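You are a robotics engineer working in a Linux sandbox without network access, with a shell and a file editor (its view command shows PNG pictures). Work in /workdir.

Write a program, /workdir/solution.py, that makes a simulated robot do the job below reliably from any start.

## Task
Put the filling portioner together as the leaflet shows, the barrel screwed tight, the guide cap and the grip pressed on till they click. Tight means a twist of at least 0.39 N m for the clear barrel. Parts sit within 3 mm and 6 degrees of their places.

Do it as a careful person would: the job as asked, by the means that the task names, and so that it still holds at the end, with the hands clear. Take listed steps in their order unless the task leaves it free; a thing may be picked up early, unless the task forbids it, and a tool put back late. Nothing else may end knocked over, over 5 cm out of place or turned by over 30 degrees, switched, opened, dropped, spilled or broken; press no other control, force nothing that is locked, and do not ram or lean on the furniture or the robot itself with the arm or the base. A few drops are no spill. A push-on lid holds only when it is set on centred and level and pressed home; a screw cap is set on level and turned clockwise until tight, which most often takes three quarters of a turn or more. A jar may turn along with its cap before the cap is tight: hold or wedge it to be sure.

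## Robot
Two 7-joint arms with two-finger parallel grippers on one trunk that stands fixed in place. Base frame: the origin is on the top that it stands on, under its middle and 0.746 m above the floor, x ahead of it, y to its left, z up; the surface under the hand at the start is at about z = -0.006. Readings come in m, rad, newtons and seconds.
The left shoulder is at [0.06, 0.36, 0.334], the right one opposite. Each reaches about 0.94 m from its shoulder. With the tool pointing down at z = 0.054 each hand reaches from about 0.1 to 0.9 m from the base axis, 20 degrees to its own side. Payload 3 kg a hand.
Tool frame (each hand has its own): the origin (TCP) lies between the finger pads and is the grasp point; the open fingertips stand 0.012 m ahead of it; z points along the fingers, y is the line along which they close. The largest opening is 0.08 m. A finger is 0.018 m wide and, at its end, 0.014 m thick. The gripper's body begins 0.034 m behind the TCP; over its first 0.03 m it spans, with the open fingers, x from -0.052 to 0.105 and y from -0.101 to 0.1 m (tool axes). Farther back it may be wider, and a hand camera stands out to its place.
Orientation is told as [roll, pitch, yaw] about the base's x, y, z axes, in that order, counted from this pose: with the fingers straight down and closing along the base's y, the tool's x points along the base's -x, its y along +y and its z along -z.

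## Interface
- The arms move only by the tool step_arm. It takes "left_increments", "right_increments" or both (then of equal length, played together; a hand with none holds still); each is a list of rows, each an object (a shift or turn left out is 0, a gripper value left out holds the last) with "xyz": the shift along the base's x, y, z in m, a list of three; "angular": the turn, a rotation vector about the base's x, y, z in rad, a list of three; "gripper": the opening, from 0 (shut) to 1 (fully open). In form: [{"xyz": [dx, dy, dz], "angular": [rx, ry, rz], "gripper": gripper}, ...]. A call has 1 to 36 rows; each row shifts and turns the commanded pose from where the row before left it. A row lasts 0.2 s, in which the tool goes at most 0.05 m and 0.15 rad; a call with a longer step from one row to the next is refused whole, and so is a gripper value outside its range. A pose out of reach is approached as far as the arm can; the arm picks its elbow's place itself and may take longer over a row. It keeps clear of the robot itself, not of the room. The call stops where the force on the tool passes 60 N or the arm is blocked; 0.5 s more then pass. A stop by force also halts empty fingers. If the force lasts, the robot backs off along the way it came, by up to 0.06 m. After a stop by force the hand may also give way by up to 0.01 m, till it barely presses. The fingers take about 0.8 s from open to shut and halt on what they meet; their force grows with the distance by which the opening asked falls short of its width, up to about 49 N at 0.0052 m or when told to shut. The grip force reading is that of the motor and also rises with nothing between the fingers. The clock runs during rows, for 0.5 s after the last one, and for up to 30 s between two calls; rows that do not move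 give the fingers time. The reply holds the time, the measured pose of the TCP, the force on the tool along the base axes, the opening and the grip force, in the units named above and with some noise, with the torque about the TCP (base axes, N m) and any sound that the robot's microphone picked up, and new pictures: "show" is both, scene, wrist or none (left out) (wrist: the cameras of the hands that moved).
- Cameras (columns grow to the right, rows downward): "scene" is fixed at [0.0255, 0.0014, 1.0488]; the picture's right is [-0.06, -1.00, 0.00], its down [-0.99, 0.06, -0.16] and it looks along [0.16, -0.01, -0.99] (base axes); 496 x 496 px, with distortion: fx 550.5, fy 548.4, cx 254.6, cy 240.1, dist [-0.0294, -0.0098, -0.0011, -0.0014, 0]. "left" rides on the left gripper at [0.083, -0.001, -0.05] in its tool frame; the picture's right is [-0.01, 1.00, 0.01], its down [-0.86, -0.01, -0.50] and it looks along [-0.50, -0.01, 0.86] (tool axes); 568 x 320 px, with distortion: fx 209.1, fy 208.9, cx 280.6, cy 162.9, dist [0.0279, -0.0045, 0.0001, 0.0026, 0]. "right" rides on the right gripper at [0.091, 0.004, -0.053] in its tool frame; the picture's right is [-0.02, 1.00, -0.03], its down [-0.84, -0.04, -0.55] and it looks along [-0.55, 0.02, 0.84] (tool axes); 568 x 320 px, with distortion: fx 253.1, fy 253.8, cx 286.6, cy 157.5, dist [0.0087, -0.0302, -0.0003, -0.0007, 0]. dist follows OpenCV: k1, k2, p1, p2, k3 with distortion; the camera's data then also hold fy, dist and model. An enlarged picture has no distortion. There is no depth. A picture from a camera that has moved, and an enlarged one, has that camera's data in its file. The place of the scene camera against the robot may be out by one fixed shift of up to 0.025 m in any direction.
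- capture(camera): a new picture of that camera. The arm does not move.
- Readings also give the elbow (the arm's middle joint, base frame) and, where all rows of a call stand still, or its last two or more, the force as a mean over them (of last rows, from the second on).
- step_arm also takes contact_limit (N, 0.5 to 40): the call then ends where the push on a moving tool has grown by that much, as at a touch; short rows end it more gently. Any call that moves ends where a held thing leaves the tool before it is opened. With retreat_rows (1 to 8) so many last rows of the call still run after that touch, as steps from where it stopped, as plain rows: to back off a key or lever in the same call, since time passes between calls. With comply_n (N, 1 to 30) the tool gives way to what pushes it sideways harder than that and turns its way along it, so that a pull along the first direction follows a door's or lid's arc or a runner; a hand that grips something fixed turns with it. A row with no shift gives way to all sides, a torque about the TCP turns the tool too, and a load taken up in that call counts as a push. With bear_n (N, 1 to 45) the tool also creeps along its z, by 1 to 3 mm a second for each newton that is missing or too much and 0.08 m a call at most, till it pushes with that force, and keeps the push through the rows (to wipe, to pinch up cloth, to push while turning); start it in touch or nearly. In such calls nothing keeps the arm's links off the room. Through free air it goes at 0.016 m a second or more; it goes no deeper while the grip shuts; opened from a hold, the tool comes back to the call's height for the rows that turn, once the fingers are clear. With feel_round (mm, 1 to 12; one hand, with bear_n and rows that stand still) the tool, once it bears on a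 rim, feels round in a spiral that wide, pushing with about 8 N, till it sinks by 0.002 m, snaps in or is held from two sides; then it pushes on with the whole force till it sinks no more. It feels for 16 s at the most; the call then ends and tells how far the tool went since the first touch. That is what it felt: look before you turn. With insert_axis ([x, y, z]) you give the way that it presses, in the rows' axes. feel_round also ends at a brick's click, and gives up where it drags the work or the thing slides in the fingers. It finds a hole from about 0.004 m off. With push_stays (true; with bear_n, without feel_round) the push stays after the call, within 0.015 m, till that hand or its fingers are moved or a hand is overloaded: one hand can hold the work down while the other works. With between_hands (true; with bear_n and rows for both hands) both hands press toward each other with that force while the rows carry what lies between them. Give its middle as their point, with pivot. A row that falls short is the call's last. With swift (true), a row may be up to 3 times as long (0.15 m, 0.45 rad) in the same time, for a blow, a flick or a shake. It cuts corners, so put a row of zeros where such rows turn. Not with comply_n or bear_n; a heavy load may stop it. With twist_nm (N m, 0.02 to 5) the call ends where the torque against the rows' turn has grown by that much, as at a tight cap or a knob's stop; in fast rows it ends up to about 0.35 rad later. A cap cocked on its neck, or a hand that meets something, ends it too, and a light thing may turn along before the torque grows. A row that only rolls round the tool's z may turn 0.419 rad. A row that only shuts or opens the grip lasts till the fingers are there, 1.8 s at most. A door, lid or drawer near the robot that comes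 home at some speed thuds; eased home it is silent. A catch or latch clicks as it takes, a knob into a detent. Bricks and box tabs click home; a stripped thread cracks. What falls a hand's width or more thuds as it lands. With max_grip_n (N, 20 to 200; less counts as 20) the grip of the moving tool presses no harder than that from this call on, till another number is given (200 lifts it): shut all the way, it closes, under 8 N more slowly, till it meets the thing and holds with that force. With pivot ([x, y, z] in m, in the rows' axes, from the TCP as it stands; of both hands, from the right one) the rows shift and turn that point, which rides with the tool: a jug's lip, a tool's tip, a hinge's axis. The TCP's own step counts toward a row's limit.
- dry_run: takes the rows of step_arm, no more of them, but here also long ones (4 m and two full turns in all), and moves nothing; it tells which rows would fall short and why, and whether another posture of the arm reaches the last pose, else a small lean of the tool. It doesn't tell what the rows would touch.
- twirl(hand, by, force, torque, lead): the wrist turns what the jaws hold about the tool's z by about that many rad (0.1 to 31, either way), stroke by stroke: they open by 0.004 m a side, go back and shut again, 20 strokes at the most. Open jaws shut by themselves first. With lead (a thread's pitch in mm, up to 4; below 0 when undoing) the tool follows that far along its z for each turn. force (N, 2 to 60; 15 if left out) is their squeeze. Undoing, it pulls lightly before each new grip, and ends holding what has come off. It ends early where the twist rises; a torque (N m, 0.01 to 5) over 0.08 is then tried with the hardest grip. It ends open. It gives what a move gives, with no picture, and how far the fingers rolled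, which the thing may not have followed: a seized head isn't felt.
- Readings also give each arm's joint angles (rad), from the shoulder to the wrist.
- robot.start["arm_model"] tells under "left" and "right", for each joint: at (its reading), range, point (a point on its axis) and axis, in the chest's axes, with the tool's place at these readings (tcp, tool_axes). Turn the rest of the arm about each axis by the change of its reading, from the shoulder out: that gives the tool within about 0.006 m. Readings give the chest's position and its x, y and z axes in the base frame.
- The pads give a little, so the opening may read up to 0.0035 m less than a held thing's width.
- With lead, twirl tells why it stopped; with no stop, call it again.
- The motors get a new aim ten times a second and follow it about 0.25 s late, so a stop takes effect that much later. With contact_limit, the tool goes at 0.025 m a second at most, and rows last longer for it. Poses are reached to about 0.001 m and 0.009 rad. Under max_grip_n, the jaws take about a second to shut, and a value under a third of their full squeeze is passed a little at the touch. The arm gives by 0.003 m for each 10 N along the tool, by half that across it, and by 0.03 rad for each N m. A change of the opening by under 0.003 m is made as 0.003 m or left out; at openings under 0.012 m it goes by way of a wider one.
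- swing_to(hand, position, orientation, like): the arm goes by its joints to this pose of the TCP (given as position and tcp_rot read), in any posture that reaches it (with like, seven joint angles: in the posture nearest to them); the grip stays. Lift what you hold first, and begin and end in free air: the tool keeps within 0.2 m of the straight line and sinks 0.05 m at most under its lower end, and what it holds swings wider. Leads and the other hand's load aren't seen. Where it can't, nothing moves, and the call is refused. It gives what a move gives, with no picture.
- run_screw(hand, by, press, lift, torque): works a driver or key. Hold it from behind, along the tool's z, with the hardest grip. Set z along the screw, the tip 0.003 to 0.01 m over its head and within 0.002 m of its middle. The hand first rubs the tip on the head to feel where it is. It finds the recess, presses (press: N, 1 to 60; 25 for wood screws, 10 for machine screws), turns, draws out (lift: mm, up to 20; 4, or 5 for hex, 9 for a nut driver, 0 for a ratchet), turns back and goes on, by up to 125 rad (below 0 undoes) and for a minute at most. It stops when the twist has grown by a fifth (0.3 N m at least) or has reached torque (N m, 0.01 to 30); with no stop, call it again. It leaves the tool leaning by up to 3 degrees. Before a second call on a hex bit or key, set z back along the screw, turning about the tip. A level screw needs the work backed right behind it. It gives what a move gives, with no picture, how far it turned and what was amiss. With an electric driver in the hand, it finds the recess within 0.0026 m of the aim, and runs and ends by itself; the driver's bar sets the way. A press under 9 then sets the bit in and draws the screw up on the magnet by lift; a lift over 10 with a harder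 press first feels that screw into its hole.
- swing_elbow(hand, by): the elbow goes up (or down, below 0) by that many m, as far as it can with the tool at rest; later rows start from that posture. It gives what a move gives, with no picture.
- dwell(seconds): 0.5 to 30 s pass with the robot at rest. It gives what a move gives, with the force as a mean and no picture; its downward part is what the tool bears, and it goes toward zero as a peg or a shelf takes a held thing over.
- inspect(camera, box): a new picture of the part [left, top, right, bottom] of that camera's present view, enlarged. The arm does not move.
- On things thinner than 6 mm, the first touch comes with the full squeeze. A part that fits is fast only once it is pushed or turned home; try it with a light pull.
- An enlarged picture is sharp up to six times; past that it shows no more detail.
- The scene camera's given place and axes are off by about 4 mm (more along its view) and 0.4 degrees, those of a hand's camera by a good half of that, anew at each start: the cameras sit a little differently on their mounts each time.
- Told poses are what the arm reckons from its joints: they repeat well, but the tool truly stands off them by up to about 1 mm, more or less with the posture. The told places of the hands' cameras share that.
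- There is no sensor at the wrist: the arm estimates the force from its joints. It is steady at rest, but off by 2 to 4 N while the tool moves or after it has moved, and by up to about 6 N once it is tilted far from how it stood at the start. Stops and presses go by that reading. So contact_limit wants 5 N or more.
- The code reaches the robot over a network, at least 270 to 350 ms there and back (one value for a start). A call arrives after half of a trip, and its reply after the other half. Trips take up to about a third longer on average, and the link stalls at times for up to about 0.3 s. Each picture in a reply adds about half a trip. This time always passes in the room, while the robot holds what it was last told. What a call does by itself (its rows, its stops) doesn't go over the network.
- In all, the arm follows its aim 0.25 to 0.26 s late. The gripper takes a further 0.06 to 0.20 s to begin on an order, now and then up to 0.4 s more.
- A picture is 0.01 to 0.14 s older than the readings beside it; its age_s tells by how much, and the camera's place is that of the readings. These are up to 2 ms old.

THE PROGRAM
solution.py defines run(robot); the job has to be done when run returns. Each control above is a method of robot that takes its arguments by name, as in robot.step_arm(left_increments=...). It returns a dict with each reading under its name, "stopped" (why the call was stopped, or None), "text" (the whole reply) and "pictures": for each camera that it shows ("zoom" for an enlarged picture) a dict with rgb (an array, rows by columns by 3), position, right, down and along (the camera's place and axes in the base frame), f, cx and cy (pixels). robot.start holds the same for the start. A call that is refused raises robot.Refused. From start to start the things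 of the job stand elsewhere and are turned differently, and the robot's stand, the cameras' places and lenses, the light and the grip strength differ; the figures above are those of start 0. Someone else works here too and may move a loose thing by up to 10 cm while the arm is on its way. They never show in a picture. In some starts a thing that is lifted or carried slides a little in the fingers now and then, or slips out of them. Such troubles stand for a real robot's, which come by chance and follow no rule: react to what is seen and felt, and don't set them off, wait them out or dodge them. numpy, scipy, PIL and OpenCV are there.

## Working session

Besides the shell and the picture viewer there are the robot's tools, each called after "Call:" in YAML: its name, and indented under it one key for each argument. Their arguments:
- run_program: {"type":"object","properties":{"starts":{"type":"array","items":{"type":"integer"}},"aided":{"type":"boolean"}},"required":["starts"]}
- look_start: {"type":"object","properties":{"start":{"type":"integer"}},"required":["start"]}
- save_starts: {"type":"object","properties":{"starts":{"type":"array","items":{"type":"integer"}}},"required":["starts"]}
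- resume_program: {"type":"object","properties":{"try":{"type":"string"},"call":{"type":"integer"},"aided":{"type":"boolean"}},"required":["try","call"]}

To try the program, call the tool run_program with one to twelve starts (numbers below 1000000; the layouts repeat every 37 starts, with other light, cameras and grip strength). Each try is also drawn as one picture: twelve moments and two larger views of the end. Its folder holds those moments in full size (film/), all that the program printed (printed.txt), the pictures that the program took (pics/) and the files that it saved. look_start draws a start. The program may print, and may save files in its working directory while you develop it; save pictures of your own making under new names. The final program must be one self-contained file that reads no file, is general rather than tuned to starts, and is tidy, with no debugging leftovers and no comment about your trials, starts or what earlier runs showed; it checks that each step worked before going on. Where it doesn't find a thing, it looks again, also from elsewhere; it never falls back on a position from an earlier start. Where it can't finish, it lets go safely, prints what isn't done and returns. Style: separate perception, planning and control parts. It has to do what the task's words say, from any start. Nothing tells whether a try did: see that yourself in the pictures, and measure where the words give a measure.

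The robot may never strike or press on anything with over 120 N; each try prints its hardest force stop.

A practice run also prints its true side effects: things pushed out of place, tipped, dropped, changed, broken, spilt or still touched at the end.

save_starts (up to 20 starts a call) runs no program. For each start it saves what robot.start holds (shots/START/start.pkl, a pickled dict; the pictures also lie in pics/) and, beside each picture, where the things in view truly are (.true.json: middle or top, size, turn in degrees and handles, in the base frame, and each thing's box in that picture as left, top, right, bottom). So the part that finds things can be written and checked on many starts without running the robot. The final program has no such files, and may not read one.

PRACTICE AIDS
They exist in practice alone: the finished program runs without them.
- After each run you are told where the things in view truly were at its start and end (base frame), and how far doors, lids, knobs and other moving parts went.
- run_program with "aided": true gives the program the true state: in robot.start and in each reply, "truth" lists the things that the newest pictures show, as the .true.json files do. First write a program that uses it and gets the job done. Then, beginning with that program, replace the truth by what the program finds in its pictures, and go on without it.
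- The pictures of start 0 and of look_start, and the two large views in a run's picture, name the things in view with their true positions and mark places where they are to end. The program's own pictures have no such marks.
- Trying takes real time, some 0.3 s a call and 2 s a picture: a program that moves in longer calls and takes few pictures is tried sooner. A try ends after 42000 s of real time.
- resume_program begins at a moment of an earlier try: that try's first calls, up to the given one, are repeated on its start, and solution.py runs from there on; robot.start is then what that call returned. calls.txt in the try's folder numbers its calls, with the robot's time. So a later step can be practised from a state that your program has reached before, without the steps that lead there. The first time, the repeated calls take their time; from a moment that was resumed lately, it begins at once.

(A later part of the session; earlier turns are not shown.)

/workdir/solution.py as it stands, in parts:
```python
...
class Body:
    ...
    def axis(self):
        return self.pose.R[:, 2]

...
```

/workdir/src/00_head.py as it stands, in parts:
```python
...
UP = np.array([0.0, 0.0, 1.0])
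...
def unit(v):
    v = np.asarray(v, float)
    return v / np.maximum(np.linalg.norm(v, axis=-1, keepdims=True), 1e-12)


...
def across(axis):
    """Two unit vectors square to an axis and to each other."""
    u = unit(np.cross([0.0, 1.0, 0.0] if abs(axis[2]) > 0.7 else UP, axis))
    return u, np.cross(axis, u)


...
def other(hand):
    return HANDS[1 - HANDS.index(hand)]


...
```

```bash
cd /workdir && cat src/00_head.py src/70_job.py
```

```text
"""Assembles the filling portioner with two arms and their hand cameras.

Sections: geometry and part models, perception, planning, control, the job itself.
Lengths are in metres, angles in radians, all in the robot's base frame unless said otherwise.
"""
import contextlib
import itertools
from dataclasses import dataclass, replace

import cv2
import numpy as np
from scipy import ndimage
from scipy.spatial import ConvexHull
from scipy.spatial.distance import cdist
from scipy.spatial.transform import Rotation

# ======================================================================================
# Geometry
# ======================================================================================

MM = 0.001
UP = np.array([0.0, 0.0, 1.0])
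TOOL_DOWN = np.diag([-1.0, 1.0, -1.0])
HANDS = ("left", "right")


def unit(v):
    v = np.asarray(v, float)
    return v / np.maximum(np.linalg.norm(v, axis=-1, keepdims=True), 1e-12)


def turn(vector):
    """Rotation matrix (or matrices) of a rotation vector."""
    return Rotation.from_rotvec(np.array(vector, float)).as_matrix()


def heading(angle):
    return np.array([np.cos(angle), np.sin(angle), 0.0])


def angle_between(a, b):
    return float(np.arctan2(np.linalg.norm(np.cross(a, b)), np.dot(a, b)))


def turn_onto(a, b):
    """The least turn that takes one direction to another."""
    return turn(unit(np.cross(a, b)) * angle_between(a, b))


def across(axis):
    """Two unit vectors square to an axis and to each other."""
    u = unit(np.cross([0.0, 1.0, 0.0] if abs(axis[2]) > 0.7 else UP, axis))
    return u, np.cross(axis, u)


def tool_axes(yaw, lean=0.0):
    """Tool pointing down, leant about its closing line (above 0: camera side up), then turned."""
    return turn(yaw * UP) @ turn([0.0, lean, 0.0]) @ TOOL_DOWN


def box_corners(opposite):
    return np.array(list(itertools.product(*np.transpose(opposite))))


def other(hand):
    return HANDS[1 - HANDS.index(hand)]


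@dataclass(frozen=True)
class Pose:
    """A frame: its origin p and its axes as the columns of R."""
    p: np.ndarray
    R: np.ndarray

    def outward(self, points):
        return np.asarray(points) @ self.R.T + self.p

    def inverse(self):
        return Pose(-self.R.T @ self.p, self.R.T)

    def shifted(self, by):
        return Pose(self.p + by, self.R)

    def clockwise(self, angle, about=None):
        """Turned about the vertical through some point, or through its own origin."""
        R, about = turn(-angle * UP), self.p if about is None else about
        return Pose(about + R @ (self.p - about), R @ self.R)

    def __matmul__(self, inner):
        return Pose(self.outward(inner.p), self.R @ inner.R)



# ======================================================================================
# The job
# ======================================================================================

class Job:
    # Where the left camera looks down from (the right one mirrors it), the tool's yaw, the lean from straight down.
    LOOKOUTS = np.array([(0.27, 0.38, 0.5, 0.0, -0.1), (0.13, 0.15, 0.47, -1.2, -0.1), (0.3, 0.12, 0.47, -0.3, -0.1),
                         (0.55, 0.08, 0.48, -3.14, 0.0), (0.55, 0.33, 0.48, -3.0, 0.0)])
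    FURTHER_LOOKOUTS = np.array([(0.1, 0.58, 0.4, 1.4, 0.0), (0.4, 0.55, 0.42, -1.6, 0.1), (0.4, 0.22, 0.36, -1.6, 0.0),
                                 (0.02, 0.16, 0.36, -1.6, 0.0)])
    ATTEMPTS, MOVES = 10, 8
    # The twist's reading is rough: the barrel is tight once so many readings in a row have such a mean (N m).
    TIGHT = ((1, 1.1), (2, 0.85), (6, 0.65), (14, 0.5))
    HARDEST_PRESS, PRESS_STEPS = 50.0, 40

    def __init__(self, robot):
        self.rig = Rig(robot)
        self.planner = Planner(self.rig.arms)
        self.world = World()
        self.hand = HANDS[0]
        self.station = None
        self.load = None

    # ---- getting about

    def swing(self, hand, posture, load=None):
        rig = self.rig
        start = rig.posture(hand)
        if abs(start - posture).max() < 0.03:
            return
        space = self.planner.space(self.world, hand, rig.gap(hand), load, other_posture=rig.posture(other(hand)))
        route = plan_route(space, start, posture)
        if route is None:
            raise Trouble(f"no free way for the {hand} arm")
        for leg in itertools.pairwise([start, *route]):
            rig.swing(hand, *leg)

    def travel(self, hand, posture):
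        if hand != self.hand:
            self.swing(self.hand, PARKED)
            self.hand = hand
        self.swing(hand, posture, self.load)

    def arrive(self, station):
        self.planner.shun(station)
        self.travel(station.hand, station.posture)
        self.station = station

    def go(self, pose, **options):
        for _ in range(2):
            if self.rig.move(self.hand, pose, **options):
                return
            if self.rig.readings["stopped"]:
                break
        raise Trouble(f"the {self.hand} hand was held up")

    def withdraw(self):
        """Takes the hand back out along its approach."""
        touch, *_, near, hover = self.station.poses
        pose, way = self.rig.pose(self.hand), unit(near.p - touch.p)
        self.go(pose.shifted(way * (way @ (hover.p - pose.p))))
        self.station = None

    def lower(self, pose, guided=0.0):
        """Goes down till the tool meets something, and tells how far over the pose that was.

        A stop on a chamfer moves the tool to the middle, so it goes on for as long as it gains.
        Within the guided height a part can only be sticking, and is pushed harder.
        """
        rig, hand = self.rig, self.hand
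        aim, over = pose, np.inf
        for force in (8, 20, 35):
            while True:
                rig.move(hand, aim.shifted(-(2 + 0.4 * force) * MM * UP), stride=2.5 * MM, contact_limit=force)
                before, over = over, rig.pose(hand).p[2] - pose.p[2]
                aim = Pose(np.r_[rig.pose(hand).p[:2], pose.p[2]], pose.R)
                if over < 2.5 * MM or over > before - 0.5 * MM:
                    break
            if not 4 * MM < over < guided:
                break
        if rig.push(hand) > 8:
            rig.ease(hand)
        return over

    # ---- looking

    def get_ready(self):
        rig = self.rig
        for hand in HANDS:
            rig.move(hand, rig.pose(hand).shifted([-0.05, 0, 0.43 - rig.pose(hand).p[2]]), stride=0.04)
        for hand in HANDS:
            self.swing(hand, PARKED)

    def calibrate(self):
        rig, hand = self.rig, self.hand
        views = [rig.look_closely(hand, rig.pose(hand).outward([[0, side * 0.047, -0.004]]), 0.026) for side in (1, -1)]
        fit = camera_offset(views)
        if fit.support > SEEN:
            rig.camera_offsets[hand] += fit.values

    def look_round(self, lookouts):
        rig = self.rig
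        for hand in (self.hand, other(self.hand)):
            mount, side = rig.mounts[hand], np.sign(rig.arms[hand].shoulder[1])
            for *place, yaw, lean in lookouts * [1, side, 1, side, 1]:
                R = tool_axes(yaw, np.arctan2(-mount.R[0, 2], mount.R[2, 2]) + lean)
                posture = self.planner.posture_for(self.world, hand, [Pose(place - R @ mount.p, R)])
                if posture is None:
                    continue
                self.travel(hand, posture)
                if rig.gap(hand) < 0.079:
                    rig.set_gap(hand, 0.08)
                if not rig.camera_offsets[hand].any():
                    self.calibrate()
                yield Overview(rig.look(hand))

    def survey(self):
        """Looks the table over. The further lookouts are only safe to reach once there is a map."""
        overviews = list(self.look_round(self.LOOKOUTS))
        if not self.world.stack:
            self.world.take_in(overviews)
        self.world.take_in(overviews + list(self.look_round(self.FURTHER_LOOKOUTS)))

    def face(self, body, earlier=None):
        """Brings a camera near a body."""
        station = self.planner.viewing(self.world, body, earlier)
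        if station:
            self.planner.shun(station)
            self.travel(station.hand, station.posture)
            self.rig.set_gap(self.hand, 0.08)
        return station

    def examine(self, body):
        """Finds out from two sides how a part rests."""
        world, views, station = self.world, [], None
        around = body.on_axis(body.shape.bulk)
        corners = around + np.linalg.norm(body.points - around, axis=1).max() * box_corners([(-1, -1, -0.3), (1, 1, 0.7)])
        while len(views) < 2 and (station := self.face(body, station)):
            views.append(self.rig.look_closely(self.hand, corners, 8 * MM))
        found, support = identify(body, views, world.level, world.scale_error) if views else (body, 0.0)
        if support < SEEN:
            world.ruled_out.append(world.loose.pop(body.shape))
        else:
            world.confirm(found)

    def measure(self, bodies, views, lift, sway=1e-6, screens=()):
        """Takes one more close-up of some bodies and fits them to all of these close-ups."""
        reach = 4 * MM if views else 14 * MM
        views.append(self.rig.look_closely(self.hand, np.concatenate([body.points for body in bodies]), reach + 3 * MM))
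        found, fit = locate(bodies, views, reach, lift, self.world.scale_error, self.load, screens, sway)
        if fit.support < SEEN:
            raise Trouble(f"the {bodies[-1].shape.name} isn't seen where it should be")
        return found

    def measure_stack(self, views):
        world = self.world
        cut, lift = world.top - 0.058 * world.scale, world.level_error + world.scale_error * (world.top - world.level)
        shown = [body for body in world.stack if body.top > cut]
        screens = [body for body in world.stack if body.top <= cut and body.shape is not BARREL]
        found = self.measure(shown, views, lift, screens=screens)
        world.move_stack(shown[-1], found[-1])

    def check_load(self):
        view = self.rig.look_closely(self.hand, self.rig.pose(self.hand).outward(self.load.points), 10 * MM)
        load, fit = locate_load(self.load, view)
        if fit.support < SEEN:
            raise Trouble(f"the {load.shape.name} isn't seen in the fingers")
        self.load = load

    # ---- picking and placing

    def holds(self, step):
        give = 2 * step.radius * self.world.scale - self.rig.gap(self.hand)
        return -2.5 * MM < give < 5.5 * MM and self.rig.squeeze(self.hand) > 1.0

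    def grab(self, step, squeeze):
        self.rig.set_gap(self.hand, 0.0, squeeze)
        if not self.holds(step):
            raise Trouble(f"the fingers missed the {step.shape.name}")

    def pick(self, step, station):
        rig, world, views = self.rig, self.world, []
        touch, near, *_ = station.poses
        planned = world.loose[step.shape]
        sway = 1e-6 if abs(planned.tilt - step.shape.tilts).min() < 1e-3 else 0.05
        self.arrive(station)
        rig.set_gap(self.hand, opening(step, world.scale))
        body, = self.measure([planned], views, world.level_error, sway)
        self.go(adapted(touch, step, planned, body).shifted(near.p - touch.p))
        world.learn(*self.measure([body], views, world.level_error, sway))
        self.go(adapted(touch, step, planned, world.loose[step.shape]), stride=5 * MM, contact_limit=10)
        self.grab(step, step.squeeze)
        self.load = as_held(step, world.loose.pop(step.shape), rig.pose(self.hand))
        self.withdraw()

    def bringing(self, target, near):
        """The tool pose, turned as little as can be from a given one, that has the load at the target."""
        R = turn_onto(near.R @ self.load.axis, target.axis) @ near.R
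        pose = Pose(target.pose.p - R @ self.load.pose.p, R)
        return pose.shifted(finger_lift(pose, self.world.level) * UP)

    def let_go(self, step):
        self.rig.set_gap(self.hand, opening(step, self.world.scale))
        self.load = None
        self.withdraw()

    def set_down(self, step, station, target):
        self.arrive(station)
        with contextlib.suppress(Trouble):
            self.check_load()
        down = self.bringing(target, station.poses[0])
        self.go(down.shifted(10 * MM * UP))
        if self.lower(down) > 9 * MM:
            raise Trouble(f"the {step.shape.name} didn't reach the table")
        self.world.loose[step.shape] = target
        self.world.doubtful.add(step.shape)
        self.let_go(step)

    def insert(self, step, station):
        """Lowers the load onto the stack and tells how far short it stays."""
        world, views = self.world, []
        touch, _, near, _ = station.poses
        for closer, stride in ((0.0, 0.025), (7 * MM, 4 * MM)):
            self.check_load()
            self.measure_stack(views)
            target = world.seat(step, step.proud + step.drop)
            down = self.bringing(target, touch)
            self.go(down.shifted(near.p - touch.p - closer * UP), stride=stride)
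        guided = max(world.top - target.bottom - 4 * MM, 4 * MM)
        short = self.lower(down, guided)
        if short > guided + step.catch:
            raise Trouble(f"the {step.shape.name} didn't go down to its place")
        return short

    def seat(self, step, station):
        """Puts the load on the stack. If it slips out on the way, it may still have fallen into its place."""
        self.rig.snaps = 0
        self.arrive(station)
        try:
            short = self.insert(step, station)
        except Trouble:
            self.rig.wait()
            if self.holds(step):
                raise
            short = 0.0
        fallen = not self.holds(step)
        self.world.stack.append(self.world.seat(step, step.proud + short * (short > 2.5 * MM)))
        self.let_go(step)
        self.check_seat(step, step.proud, fallen)

    def check_seat(self, step, above=0.0, fallen=False):
        """Looks for the newest part of the stack where it was left and where it is meant to be.

        True if it sits straight and low enough. One that is at neither place counts as lost.
        """
        *under, left = self.world.stack
        meant, reach = self.world.seat(step, above), (12 if fallen else 6) * MM
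        view = self.rig.look_closely(self.hand, np.r_[left.points, meant.points], reach + 6 * MM)
        screens = [screen for screen in under[-2:] if screen.shape is not BARREL]
        (found,), fit = best_fit(locate([body], [view], reach, 3 * MM, 1e-6, screens=screens, sway=0.1) for body in (left, meant))
        seen = fit.support > WELL_SEEN and is_on_top(meant, screens, view) if fallen else fit.support > SEEN
        if not seen or found.top < meant.top - above - 4.5 * MM:
            self.world.stack.pop()
            raise Trouble(f"the {meant.shape.name} isn't seen on the portioner")
        if found.top < left.top - 3 * MM:
            self.world.stack[-1] = meant
        return found.top < meant.top + 5 * MM and found.tilt < 0.07

    def seek_on_stack(self, step):
        """A part that is nowhere on the table may have fallen into its place."""
        body = self.world.seat(step, step.proud)
        if not self.face(body):
            raise Trouble(f"the {step.shape.name} isn't found")
        self.world.stack.append(body)
        self.check_seat(step, step.proud, fallen=True)

    def nudge(self, body):
        """Pushes a part away from where no hand can take it. A flat one is drawn along under the fingertips."""
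        station, push = self.planner.nudging(self.world, body)
        if station is None:
            raise Trouble(f"no way to take the {body.shape.name}")
        rig, hand, start = self.rig, station.hand, station.poses[0]
        self.arrive(station)
        rig.set_gap(hand, 0.0)
        self.go(start, stride=5 * MM, contact_limit=10)
        if body.flat:
            self.lower(start.shifted(-5 * MM * UP))
            pressed = rig.pose(hand).shifted(-3 * MM * UP)
            rig.move(hand, pressed, stride=MM)
            rig.move(hand, pressed.shifted(push), stride=4 * MM, contact_limit=25)
        rig.move(hand, start.shifted(push), stride=5 * MM, contact_limit=10)
        self.world.loose[body.shape] = body.moved(Pose(push - 8 * MM * unit(push), np.eye(3)))
        self.world.doubtful.add(body.shape)
        self.go(start)
        self.withdraw()

    def fetch(self, step):
        world = self.world
        if not world.stack:
            raise Trouble("the stand isn't found")
        for _ in range(self.MOVES):
            if world.stack[-1].shape is step.shape:
                return
            if step.shape in world.doubtful and step.shape in world.loose:
                self.examine(world.loose[step.shape])
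            if step.shape not in world.loose:
                return self.seek_on_stack(step)
            if transfer := self.planner.next_transfer(world, step, world.loose[step.shape]):
                self.carry_out(step, transfer)
            else:
                self.nudge(world.loose[step.shape])
        raise Trouble(f"the {step.shape.name} gets no nearer to its place")

    def carry_out(self, step, transfer):
        self.pick(step, transfer.pick)
        if transfer.seated:
            self.seat(step, transfer.place)
        else:
            self.set_down(step, transfer.place, transfer.target)
        del self.planner.failures[-2:]

    # ---- fastening

    def approach_stack(self, station, gap):
        if station is None:
            raise Trouble("no hand can get at the portioner")
        views = []
        self.arrive(station)
        self.rig.set_gap(self.hand, gap)
        self.measure_stack(views)
        self.go(station.poses[-2])
        self.measure_stack(views)

    def leave_stack(self, step):
        self.withdraw()
        self.world.stack[-1] = self.world.seat(step)
        if not self.check_seat(step) and not step.clicks:
            self.world.stack[-1] = self.world.seat(step, 2 * MM)
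            raise Trouble(f"the {step.shape.name} doesn't sit right")
        self.planner.failures.pop()

    def reach_round(self, step):
        """Brings the open fingers round a part of the stack. Gives that pose and how far the hand can turn from it."""
        world = self.world
        station, stroke = self.planner.twisting(world, step)
        self.approach_stack(station, opening(step, world.scale))
        grasp = grasp_pose(step, world.on_stack(step.shape), station.poses[-1].R)
        self.go(grasp, stride=5 * MM, contact_limit=10)
        return grasp, stroke

    def bear_down(self, angle, about=None):
        """One small step of a press with a clockwise turn. It gives way to the side load that the arm's bending brings."""
        rig, hand = self.rig, self.hand
        depth = np.clip(rig.GIVE * (self.HARDEST_PRESS - rig.push(hand)), 0, 2.5 * MM)
        aim = rig.aims[hand].shifted(np.r_[rig.GIVE / 2 * rig.force(hand)[:2], -depth])
        rig.move(hand, aim.clockwise(angle, about), stride=MM, swivel=0.015)

    def turn_barrel(self, step, angle):
        """One clockwise stroke. Bearing down keeps the stand from turning along. True once the barrel is tight."""
        rig, hand = self.rig, self.hand
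        end, twists = rig.aims[hand].clockwise(angle), []
        self.grab(step, step.squeeze)
        rig.move(hand, rig.aims[hand].clockwise(0.03), swivel=0.01, bear_n=22)
        if rig.move(hand, rig.aims[hand].clockwise(angle - 0.03), swivel=0.07, bear_n=22, twist_nm=0.4):
            return False
        for _ in range(2 * self.PRESS_STEPS):
            if angle_about(-UP, rig.aims[hand].R[:, 0], end.R[:, 0]) < 0 or not self.holds(step):
                break
            if rig.push(hand) < 0.8 * self.HARDEST_PRESS:
                self.bear_down(0.0)
                continue
            self.bear_down(0.04)
            twists.append(rig.twist(hand))
            if any(sum(twists[-count:]) > count * mean for count, mean in self.TIGHT):
                return True
        return False

    def screw_on(self, step):
        grasp, stroke = self.reach_round(step)
        rig, hand = self.rig, self.hand
        for _ in range(int(20 / stroke) + 1):
            tight = self.turn_barrel(step, stroke)
            rig.ease(hand)
            drift = Pose((rig.pose(hand).p - grasp.p) * [1, 1, 0], np.eye(3))
            grasp, self.world.stack = drift @ grasp, [body.moved(drift) for body in self.world.stack]
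            rig.set_gap(hand, opening(step, self.world.scale))
            rig.aims[hand] = rig.pose(hand)
            if tight:
                return self.leave_stack(step)
            self.go(grasp, swivel=0.14)
        raise Trouble("the barrel doesn't get tight")

    def settle_ring(self, step):
        """Twists the piston to and fro, so that the ring doesn't stay caught on its hub."""
        rod = STEPS[PARTS.index(PISTON)]
        grasp, stroke = self.reach_round(rod)
        self.grab(rod, 20.0)
        for angle in (min(stroke, 1.2), 0.0):
            self.rig.move(self.hand, grasp.clockwise(angle), swivel=0.14)
        self.rig.set_gap(self.hand, opening(rod, self.world.scale))
        self.leave_stack(step)

    def press_home(self, step):
        """Presses a part that has to click, or that sticks, with the fingertips on both sides of its bore.

        They also turn, which frees a wedged part; only clockwise, so that the barrel stays tight.
        """
        rig, world = self.rig, self.world
        if world.stack[-1].top < world.seat(step).top + MM:
            return
        gap = 3 * step.shape.bore * world.scale
        station, stroke = self.planner.pressing(world, gap)
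        planned = world.stack[-1].middle
        self.approach_stack(station, gap)
        hand, home = self.hand, station.poses[0].shifted(world.seat(step).middle - planned)
        self.go(station.poses[0].shifted(world.stack[-1].middle - planned + 0.035 * UP))
        self.lower(home.shifted(step.proud * UP))
        for _ in range(self.PRESS_STEPS):
            if rig.snaps if step.clicks else rig.pose(hand).p[2] < home.p[2] + 1.2 * MM:
                break
            self.bear_down(stroke / self.PRESS_STEPS, planned)
        if step.clicks and not rig.snaps:
            raise Trouble(f"the {step.shape.name} doesn't click")
        self.leave_stack(step)

    # ---- the whole

    def recover(self, step):
        """Gets the hand out and empty after a trouble."""
        self.rig.wait()
        if self.load and not self.holds(step):
            self.load = None
        try:
            if self.station:
                self.withdraw() if self.load else self.let_go(step)
        finally:
            self.station = None
        if self.load:
            transfer = self.planner.putting_aside(self.world, self.hand, step, self.load)
            if transfer is None:
                raise Trouble(f"no place to put the {step.shape.name} down")
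            self.set_down(step, transfer.place, transfer.target)

    def do(self, step):
        """Puts one part in its place and fastens it. After a trouble, it looks the table over and tries anew."""
        fasten = {BARREL: self.screw_on, RING: self.settle_ring}.get(step.shape, self.press_home)
        for attempt in range(self.ATTEMPTS):
            try:
                if attempt:
                    self.recover(step)
                if attempt or not self.world.stack:
                    self.survey()
                self.fetch(step)
                return fasten(step)
            except Trouble:
                self.world.doubtful.add(step.shape)
                if attempt == self.ATTEMPTS - 1:
                    raise


def run(robot):
    job, steps = Job(robot), list(STEPS)
    try:
        job.get_ready()
        while steps:
            job.do(steps[0])
            steps.pop(0)
    except Trouble as trouble:
        with contextlib.suppress(Trouble):
            job.recover(steps[0])
        print(f"Stopped: {trouble}. Not fitted:", ", ".join(step.shape.name for step in steps))
    with contextlib.suppress(Trouble):
        job.travel(job.hand, PARKED)
```

```bash
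cd /workdir && grep -n "across(" src/*.py dev/*.py | head; python3 - <<'E'
p='src/00_head.py'
s=open(p).read()
old='''def across(axis):
    """Two unit vectors square to an axis and to each other."""
    u = unit(np.cross([0.0, 1.0, 0.0] if abs(axis[2]) > 0.7 else UP, axis))
    return u, np.cross(axis, u)


'''
assert old in s
open(p,'w').write(s.replace(old,''))
E
cat src/*.py > solution.py && python3 -m py_compile solution.py && wc solution.py
```

```text
src/00_head.py:50:def across(axis):
dev/prof.py:43:        ray=unit(c-v.camera.p);B=np.c_[(*across(ray),ray)]
  2143  12276 106154 solution.py
```

Call:
run_program:
  starts: [2000,2001,2002,2003,2004,2005,2006,2007,2008,2009,2010,2011]

```text
start 2000: the program ran to its end; ended at 863 s after 431 calls; force stops 0; side effects: none; picture: runs/050_start2000/film.png
truly, at the start (base frame, m): portioner stand middle [0.318, 0.143, 0.037], turned -77.0 degrees; steel nozzle middle [0.348, -0.15, 0.013], turned -61.0 degrees; red valve middle [0.347, 0.28, 0.002], turned 52.0 degrees; white seal ring middle [0.314, 0.511, -0.002], turned 28.0 degrees; piston middle [0.336, -0.024, 0.049], turned -111.0 degrees; blue piston ring middle [0.437, -0.214, -0.002], turned -137.0 degrees; brass portion sleeve middle [0.244, -0.195, 0.002], turned -168.0 degrees; clear barrel middle [0.442, 0.196, 0.023], turned -79.0 degrees; black guide cap middle [0.265, -0.058, 0.001], turned -120.0 degrees; red piston grip middle [0.212, 0.23, 0.01], turned 106.0 degrees; portioner leaflet middle [0.629, 0.145, 0.119], turned -88.0 degrees; drying block middle [0.283, 0.339, 0.011], turned -97.0 degrees; small bamboo basket middle [0.278, -0.44, 0.017], turned 3.0 degrees
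truly, at the end (base frame, m): portioner stand middle [0.318, 0.143, 0.037], turned -77.0 degrees; piston middle [0.309, 0.141, 0.163], turned -107.0 degrees; blue piston ring middle [0.309, 0.141, 0.119], turned -88.0 degrees; brass portion sleeve middle [0.309, 0.141, 0.196], turned -88.0 degrees; clear barrel middle [0.308, 0.141, 0.124], turned 103.0 degrees; black guide cap middle [0.308, 0.141, 0.178], turned -118.0 degrees; red piston grip middle [0.309, 0.141, 0.224], turned 6.0 degrees

start 2001: the program ran to its end; ended at 721 s after 407 calls; force stops 0; side effects: none; picture: runs/050_start2001/film.png
truly, at the start (base frame, m): portioner stand middle [0.137, -0.034, 0.036], turned -171.0 degrees; steel nozzle middle [0.462, -0.235, 0.012], turned -155.0 degrees; red valve middle [0.425, -0.082, 0.001], turned 120.0 degrees; white seal ring middle [0.373, -0.033, -0.004], turned -110.0 degrees; piston middle [0.285, -0.017, 0.048], turned 174.0 degrees; blue piston ring middle [0.232, -0.256, -0.004], turned 61.0 degrees; brass portion sleeve middle [0.328, 0.184, 0.001], turned -164.0 degrees; clear barrel middle [0.344, 0.288, 0.021], turned -94.0 degrees; black guide cap middle [0.319, -0.11, 0.0], turned 134.0 degrees; red piston grip middle [0.143, 0.164, 0.008], turned -38.0 degrees; portioner leaflet middle [0.561, 0.047, 0.133], turned -89.0 degrees
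truly, at the end (base frame, m): portioner stand middle [0.138, -0.034, 0.036], turned -171.0 degrees; white seal ring middle [0.136, -0.026, 0.096], turned -124.0 degrees; piston middle [0.136, -0.023, 0.162], turned 175.0 degrees; brass portion sleeve middle [0.136, -0.023, 0.196], turned 140.0 degrees; clear barrel middle [0.136, -0.024, 0.124], turned 142.0 degrees; black guide cap middle [0.136, -0.024, 0.177], turned 110.0 degrees; red piston grip middle [0.136, -0.023, 0.224], turned -29.0 degrees

start 2002: the program ran to its end; ended at 685 s after 355 calls; force stops 0; side effects: none; picture: runs/050_start2002/film.png
truly, at the start (base frame, m): portioner stand middle [0.345, -0.077, 0.041], turned 96.0 degrees; steel nozzle middle [0.292, -0.264, 0.019], turned -122.0 degrees; red valve middle [0.335, 0.155, 0.009], turned -154.0 degrees; white seal ring middle [0.393, 0.482, 0.004], turned 159.0 degrees; piston middle [0.446, -0.188, 0.052], turned -80.0 degrees; blue piston ring middle [0.083, 0.076, 0.004], turned -112.0 degrees; brass portion sleeve middle [0.465, -0.282, 0.009], turned -76.0 degrees; clear barrel middle [0.282, 0.423, 0.027], turned -14.0 degrees; black guide cap middle [0.233, 0.158, 0.008], turned -78.0 degrees; red piston grip middle [0.37, 0.326, 0.016], turned -90.0 degrees; portioner leaflet middle [0.592, 0.105, 0.138], turned -84.0 degrees; small bamboo basket middle [0.322, -0.448, 0.024], turned -37.0 degrees; small bamboo basket middle [0.489, -0.606, 0.024], turned -44.0 degrees; drying block middle [0.283, 0.265, 0.017], turned -45.0 degrees; small bamboo basket middle [0.356, -0.685, 0.024], turned -84.0 degrees
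truly, at the end (base frame, m): portioner stand middle [0.344, -0.08, 0.041], turned 97.0 degrees; red valve middle [0.355, -0.079, 0.091], turned -109.0 degrees; white seal ring middle [0.354, -0.079, 0.096], turned 114.0 degrees; blue piston ring middle [0.354, -0.079, 0.117], turned 174.0 degrees; brass portion sleeve middle [0.354, -0.079, 0.188], turned -16.0 degrees; clear barrel middle [0.354, -0.079, 0.122], turned -45.0 degrees; black guide cap middle [0.354, -0.079, 0.171], turned -93.0 degrees; red piston grip middle [0.354, -0.079, 0.214], turned 109.0 degrees

start 2003: the program ran to its end; ended at 784 s after 398 calls; force stops 0; side effects: none; picture: runs/050_start2003/film.png
truly, at the start (base frame, m): portioner stand middle [0.211, 0.011, 0.04], turned 89.0 degrees; steel nozzle middle [0.334, 0.394, 0.017], turned -30.0 degrees; red valve middle [0.195, -0.257, 0.006], turned -79.0 degrees; white seal ring middle [0.413, -0.094, 0.001], turned 55.0 degrees; piston middle [0.281, -0.177, 0.051], turned 61.0 degrees; blue piston ring middle [0.118, -0.143, 0.001], turned 3.0 degrees; brass portion sleeve middle [0.174, 0.194, 0.006], turned 134.0 degrees; clear barrel middle [0.436, 0.206, 0.025], turned 2.0 degrees; black guide cap middle [0.205, -0.169, 0.005], turned 100.0 degrees; red piston grip middle [0.388, -0.196, 0.013], turned -63.0 degrees; portioner leaflet middle [0.607, 0.029, 0.123], turned -91.0 degrees; small bamboo basket middle [0.499, -0.621, 0.023], turned -63.0 degrees; small bamboo basket middle [0.22, -0.489, 0.023], turned -30.0 degrees
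truly, at the end (base frame, m): portioner stand middle [0.211, 0.01, 0.04], turned 89.0 degrees; steel nozzle middle [0.222, 0.011, 0.072], turned -151.0 degrees; brass portion sleeve middle [0.221, 0.01, 0.192], turned 74.0 degrees; clear barrel middle [0.221, 0.01, 0.123], turned 114.0 degrees; black guide cap middle [0.221, 0.01, 0.174], turned 94.0 degrees; red piston grip middle [0.221, 0.01, 0.219], turned -88.0 degrees

start 2004: the program ran to its end; ended at 724 s after 367 calls; force stops 2, the hardest at 60 N; side effects: none; picture: runs/050_start2004/film.png
truly, at the start (base frame, m): portioner stand middle [0.332, 0.499, 0.034], turned -76.0 degrees; steel nozzle middle [0.46, 0.455, 0.012], turned 57.0 degrees; red valve middle [0.457, 0.385, 0.002], turned 107.0 degrees; white seal ring middle [0.523, 0.953, -0.002], turned -131.0 degrees; piston middle [0.492, 0.349, 0.045], turned -114.0 degrees; blue piston ring middle [0.103, 0.484, -0.002], turned 140.0 degrees; brass portion sleeve middle [0.29, 0.213, 0.002], turned 154.0 degrees; clear barrel middle [0.47, 0.557, 0.02], turned 82.0 degrees; black guide cap middle [0.379, 0.287, 0.001], turned -87.0 degrees; red piston grip middle [0.196, 0.605, 0.009], turned -77.0 degrees; portioner leaflet middle [0.647, 0.467, 0.128], turned -95.0 degrees; small bamboo basket middle [0.23, -0.058, 0.017], turned -93.0 degrees; small bamboo basket middle [0.485, -0.207, 0.017], turned -40.0 degrees; drying block middle [0.353, 0.739, 0.01], turned -100.0 degrees; small bamboo basket middle [0.313, -0.258, 0.017], turned -67.0 degrees
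truly, at the end (base frame, m): portioner stand middle [0.326, 0.498, 0.034], turned -81.0 degrees; steel nozzle middle [0.317, 0.497, 0.064], turned -39.0 degrees; red valve middle [0.317, 0.497, 0.083], turned -3.0 degrees; piston middle [0.317, 0.497, 0.147], turned 95.0 degrees; blue piston ring middle [0.317, 0.497, 0.108], turned 82.0 degrees; brass portion sleeve middle [0.317, 0.497, 0.178], turned -138.0 degrees; clear barrel middle [0.317, 0.497, 0.112], turned -104.0 degrees; black guide cap middle [0.317, 0.497, 0.161], turned -42.0 degrees; red piston grip middle [0.317, 0.497, 0.203], turned -114.0 degrees

start 2005: the program ran to its end; ended at 706 s after 366 calls; force stops 0; side effects: none; picture: runs/050_start2005/film.png
truly, at the start (base frame, m): portioner stand middle [0.218, 0.143, 0.045], turned 9.0 degrees; red valve middle [0.328, -0.03, 0.009], turned -22.0 degrees; piston middle [0.264, -0.306, 0.057], turned -128.0 degrees; blue piston ring middle [0.261, -0.07, 0.004], turned 106.0 degrees; clear barrel middle [0.371, 0.416, 0.03], turned -27.0 degrees; black guide cap middle [0.434, 0.013, 0.008], turned 77.0 degrees; red piston grip middle [0.072, 0.071, 0.017], turned -113.0 degrees; portioner leaflet middle [0.58, 0.134, 0.142], turned -82.0 degrees; drying block middle [0.221, 0.315, 0.018], turned -83.0 degrees
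truly, at the end (base frame, m): portioner stand middle [0.219, 0.143, 0.045], turned 8.0 degrees; steel nozzle middle [0.221, 0.133, 0.078], turned -121.0 degrees; red valve middle [0.221, 0.133, 0.099], turned 7.0 degrees; piston middle [0.221, 0.133, 0.172], turned -172.0 degrees; blue piston ring middle [0.221, 0.133, 0.128], turned 109.0 degrees; brass portion sleeve middle [0.22, 0.133, 0.205], turned -147.0 degrees; clear barrel middle [0.22, 0.132, 0.133], turned -47.0 degrees; black guide cap middle [0.22, 0.132, 0.187], turned 112.0 degrees; red piston grip middle [0.221, 0.133, 0.233], turned 56.0 degrees

start 2006: the program ran to its end; ended at 818 s after 424 calls; force stops 0; side effects: none; picture: runs/050_start2006/film.png
truly, at the start (base frame, m): portioner stand middle [0.265, -0.091, 0.039], turned -83.0 degrees; steel nozzle middle [0.175, 0.256, 0.015], turned -92.0 degrees; red valve middle [0.306, 0.097, 0.004], turned -174.0 degrees; white seal ring middle [0.286, 0.369, -0.001], turned 96.0 degrees; piston middle [0.247, -0.361, 0.051], turned -155.0 degrees; blue piston ring middle [0.06, -0.514, -0.001], turned -96.0 degrees; brass portion sleeve middle [0.268, -0.28, 0.004], turned -164.0 degrees; clear barrel middle [0.336, 0.215, 0.024], turned -7.0 degrees; black guide cap middle [0.399, -0.039, 0.002], turned -100.0 degrees; portioner leaflet middle [0.589, 0.019, 0.126], turned -87.0 degrees; small bamboo basket middle [0.306, -0.635, 0.019], turned -95.0 degrees; small bamboo basket middle [0.508, -0.764, 0.019], turned -104.0 degrees
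truly, at the end (base frame, m): portioner stand middle [0.265, -0.09, 0.039], turned -84.0 degrees; piston middle [0.255, -0.092, 0.165], turned 143.0 degrees; blue piston ring middle [0.255, -0.091, 0.122], turned 66.0 degrees; brass portion sleeve middle [0.255, -0.093, 0.198], turned 100.0 degrees; clear barrel middle [0.254, -0.091, 0.126], turned 11.0 degrees; black guide cap middle [0.254, -0.091, 0.18], turned 161.0 degrees; red piston grip middle [0.255, -0.092, 0.227], turned 11.0 degrees

start 2007: the program ran to its end; ended at 1144 s after 525 calls; force stops 0; side effects: none; picture: runs/050_start2007/film.png
truly, at the start (base frame, m): portioner stand middle [0.328, -0.03, 0.036], turned 102.0 degrees; steel nozzle middle [0.313, -0.234, 0.015], turned 177.0 degrees; red valve middle [0.25, -0.173, 0.005], turned 143.0 degrees; white seal ring middle [0.434, 0.257, 0.001], turned 157.0 degrees; piston middle [0.441, -0.213, 0.047], turned 59.0 degrees; blue piston ring middle [0.193, -0.442, 0.001], turned 9.0 degrees; brass portion sleeve middle [0.462, 0.105, 0.005], turned 173.0 degrees; clear barrel middle [0.225, 0.131, 0.023], turned 151.0 degrees; black guide cap middle [0.449, -0.05, 0.005], turned -108.0 degrees; red piston grip middle [0.18, 0.287, 0.012], turned -65.0 degrees; portioner leaflet middle [0.628, 0.088, 0.138], turned -84.0 degrees; small bamboo basket middle [0.383, -0.55, 0.023], turned 21.0 degrees; small bamboo basket middle [0.562, -0.59, 0.023], turned 0.0 degrees; drying block middle [0.292, 0.27, 0.013], turned -125.0 degrees
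truly, at the end (base frame, m): portioner stand middle [0.33, -0.027, 0.036], turned 101.0 degrees; blue piston ring middle [0.339, -0.026, 0.108], turned -120.0 degrees; brass portion sleeve middle [0.34, -0.026, 0.176], turned 68.0 degrees; clear barrel middle [0.339, -0.026, 0.113], turned -138.0 degrees; black guide cap middle [0.339, -0.026, 0.16], turned -142.0 degrees; red piston grip middle [0.34, -0.026, 0.201], turned -128.0 degrees

start 2008: the program ran to its end; ended at 1019 s after 507 calls; force stops 0; side effects: none; picture: runs/050_start2008/film.png
truly, at the start (base frame, m): portioner stand middle [0.331, 0.037, 0.037], turned -158.0 degrees; steel nozzle middle [0.365, 0.216, 0.015], turned 2.0 degrees; red valve middle [0.461, 0.201, 0.004], turned 28.0 degrees; white seal ring middle [0.126, 0.213, 0.0], turned -107.0 degrees; piston middle [0.161, -0.165, 0.048], turned 80.0 degrees; blue piston ring middle [0.123, -0.074, 0.0], turned 145.0 degrees; brass portion sleeve middle [0.143, 0.116, 0.004], turned 5.0 degrees; clear barrel middle [0.399, 0.417, 0.023], turned -110.0 degrees; black guide cap middle [0.568, -0.082, 0.003], turned -69.0 degrees; red piston grip middle [0.325, -0.134, 0.011], turned 170.0 degrees; portioner leaflet middle [0.612, 0.189, 0.122], turned -84.0 degrees; small bamboo basket middle [0.353, -0.403, 0.022], turned -4.0 degrees; small bamboo basket middle [0.544, -0.521, 0.022], turned -116.0 degrees
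truly, at the end (base frame, m): portioner stand middle [0.33, 0.035, 0.037], turned -158.0 degrees; piston middle [0.327, 0.045, 0.153], turned 110.0 degrees; blue piston ring middle [0.327, 0.044, 0.113], turned 110.0 degrees; brass portion sleeve middle [0.327, 0.045, 0.184], turned 20.0 degrees; clear barrel middle [0.327, 0.045, 0.117], turned -173.0 degrees; black guide cap middle [0.327, 0.045, 0.167], turned -75.0 degrees; red piston grip middle [0.327, 0.045, 0.21], turned -74.0 degrees

start 2009: the program ran to its end; ended at 996 s after 495 calls; force stops 0; side effects: none; picture: runs/050_start2009/film.png
truly, at the start (base frame, m): portioner stand middle [0.179, -0.179, 0.036], turned 99.0 degrees; steel nozzle middle [0.3, 0.1, 0.015], turned -51.0 degrees; red valve middle [0.472, 0.174, 0.005], turned -82.0 degrees; white seal ring middle [0.448, 0.258, 0.001], turned -114.0 degrees; piston middle [0.267, 0.025, 0.047], turned -121.0 degrees; blue piston ring middle [0.389, -0.015, 0.001], turned 21.0 degrees; brass portion sleeve middle [0.366, -0.109, 0.005], turned -60.0 degrees; clear barrel middle [0.267, 0.364, 0.023], turned 167.0 degrees; black guide cap middle [0.404, -0.186, 0.004], turned 68.0 degrees; red piston grip middle [0.334, -0.226, 0.011], turned -7.0 degrees; portioner leaflet middle [0.628, -0.005, 0.126], turned -94.0 degrees; small bamboo basket middle [0.282, -0.521, 0.021], turned -22.0 degrees; drying block middle [0.294, 0.207, 0.012], turned -94.0 degrees; small bamboo basket middle [0.443, -0.733, 0.021], turned -72.0 degrees
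truly, at the end (base frame, m): portioner stand middle [0.18, -0.18, 0.036], turned 99.0 degrees; brass portion sleeve middle [0.189, -0.179, 0.176], turned -16.0 degrees; clear barrel middle [0.189, -0.178, 0.113], turned 94.0 degrees; black guide cap middle [0.189, -0.178, 0.16], turned 56.0 degrees; red piston grip middle [0.189, -0.179, 0.201], turned -5.0 degrees

start 2010: the program ran to its end; ended at 820 s after 401 calls; force stops 0; side effects: none; picture: runs/050_start2010/film.png
truly, at the start (base frame, m): portioner stand middle [0.255, -0.095, 0.032], turned 91.0 degrees; steel nozzle middle [0.425, 0.286, 0.01], turned -39.0 degrees; red valve middle [0.347, -0.013, 0.0], turned -93.0 degrees; white seal ring middle [0.415, 0.114, -0.005], turned 157.0 degrees; piston middle [0.478, -0.051, 0.043], turned -112.0 degrees; blue piston ring middle [0.5, -0.364, -0.005], turned -60.0 degrees; brass portion sleeve middle [0.412, 0.046, 0.0], turned -173.0 degrees; clear barrel middle [0.16, 0.204, 0.018], turned -84.0 degrees; red piston grip middle [0.369, -0.072, 0.006], turned -109.0 degrees; portioner leaflet middle [0.61, -0.01, 0.12], turned -86.0 degrees; drying block middle [0.292, 0.167, 0.007], turned -67.0 degrees
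truly, at the end (base frame, m): portioner stand middle [0.255, -0.095, 0.032], turned 91.0 degrees; piston middle [0.265, -0.095, 0.147], turned 154.0 degrees; blue piston ring middle [0.266, -0.095, 0.107], turned -38.0 degrees; brass portion sleeve middle [0.266, -0.095, 0.177], turned -86.0 degrees; clear barrel middle [0.265, -0.095, 0.111], turned -8.0 degrees; black guide cap middle [0.265, -0.095, 0.161], turned 164.0 degrees; red piston grip middle [0.265, -0.095, 0.203], turned -54.0 degrees

start 2011: the program ran to its end; ended at 984 s after 484 calls; force stops 0; side effects: none; picture: runs/050_start2011/film.png
truly, at the start (base frame, m): portioner stand middle [0.276, -0.185, 0.042], turned 3.0 degrees; steel nozzle middle [0.22, 0.269, 0.019], turned -5.0 degrees; red valve middle [0.45, 0.139, 0.008], turned -115.0 degrees; white seal ring middle [0.585, 0.319, 0.004], turned -12.0 degrees; piston middle [0.253, 0.056, 0.053], turned -169.0 degrees; blue piston ring middle [-0.046, -0.136, 0.004], turned -127.0 degrees; brass portion sleeve middle [0.253, -0.406, 0.008], turned 76.0 degrees; clear barrel middle [0.35, -0.026, 0.028], turned 131.0 degrees; black guide cap middle [0.078, -0.124, 0.007], turned -97.0 degrees; red piston grip middle [0.17, 0.022, 0.015], turned -94.0 degrees; portioner leaflet middle [0.61, -0.06, 0.127], turned -95.0 degrees; small bamboo basket middle [0.285, -0.536, 0.025], turned 11.0 degrees; small bamboo basket middle [0.435, -0.721, 0.025], turned -113.0 degrees
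truly, at the end (base frame, m): portioner stand middle [0.275, -0.183, 0.042], turned 2.0 degrees; piston middle [0.276, -0.193, 0.161], turned -138.0 degrees; blue piston ring middle [0.275, -0.193, 0.119], turned -43.0 degrees; brass portion sleeve middle [0.276, -0.193, 0.192], turned 76.0 degrees; clear barrel middle [0.276, -0.193, 0.124], turned -99.0 degrees; black guide cap middle [0.276, -0.193, 0.175], turned 1.0 degrees; red piston grip middle [0.276, -0.193, 0.219], turned -119.0 degrees
```

```bash
cd /workdir; ls runs/050_start2000 runs/050_start2000/film; ls runs/050_start2000/pics | wc -l; for d in runs/050_start*; do echo "$d printed: [$(cat $d/printed.txt | head -3)] snaps $(grep -c snap $d/calls.txt) thuds $(grep -c thud $d/calls.txt) cracks $(grep -c crack $d/calls.txt) left $(grep -c 'left the tool' $d/calls.txt)"; done; sed -n 200,204p runs/050_start2000/calls.txt | cut -c1-400
```

```text
runs/050_start2000:
calls.txt
film
film.png
pics
printed.txt
solution.py

runs/050_start2000/film:
00_0s.png
01_42s.png
02_66s.png
03_115s.png
04_145s.png
05_206s.png
06_259s.png
07_376s.png
08_468s.png
09_642s.png
10_758s.png
11_863s.png
242
runs/050_start2000 printed: [] snaps 0 thuds 0 cracks 0 left 0
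runs/050_start2001 printed: [] snaps 0 thuds 0 cracks 0 left 0
runs/050_start2002 printed: [] snaps 0 thuds 0 cracks 0 left 0
runs/050_start2003 printed: [] snaps 0 thuds 0 cracks 0 left 0
runs/050_start2004 printed: [] snaps 0 thuds 0 cracks 0 left 0
runs/050_start2005 printed: [] snaps 0 thuds 0 cracks 0 left 0
runs/050_start2006 printed: [] snaps 0 thuds 0 cracks 0 left 0
runs/050_start2007 printed: [] snaps 0 thuds 0 cracks 0 left 0
runs/050_start2008 printed: [] snaps 0 thuds 0 cracks 0 left 0
runs/050_start2009 printed: [] snaps 0 thuds 0 cracks 0 left 0
runs/050_start2010 printed: [] snaps 0 thuds 0 cracks 0 left 0
runs/050_start2011 printed: [] snaps 0 thuds 0 cracks 0 left 0
200 443.6 s step_arm
201 445.1 s step_arm
202 446.6 s step_arm
203 448.1 s step_arm
204 449.5 s step_arm
```

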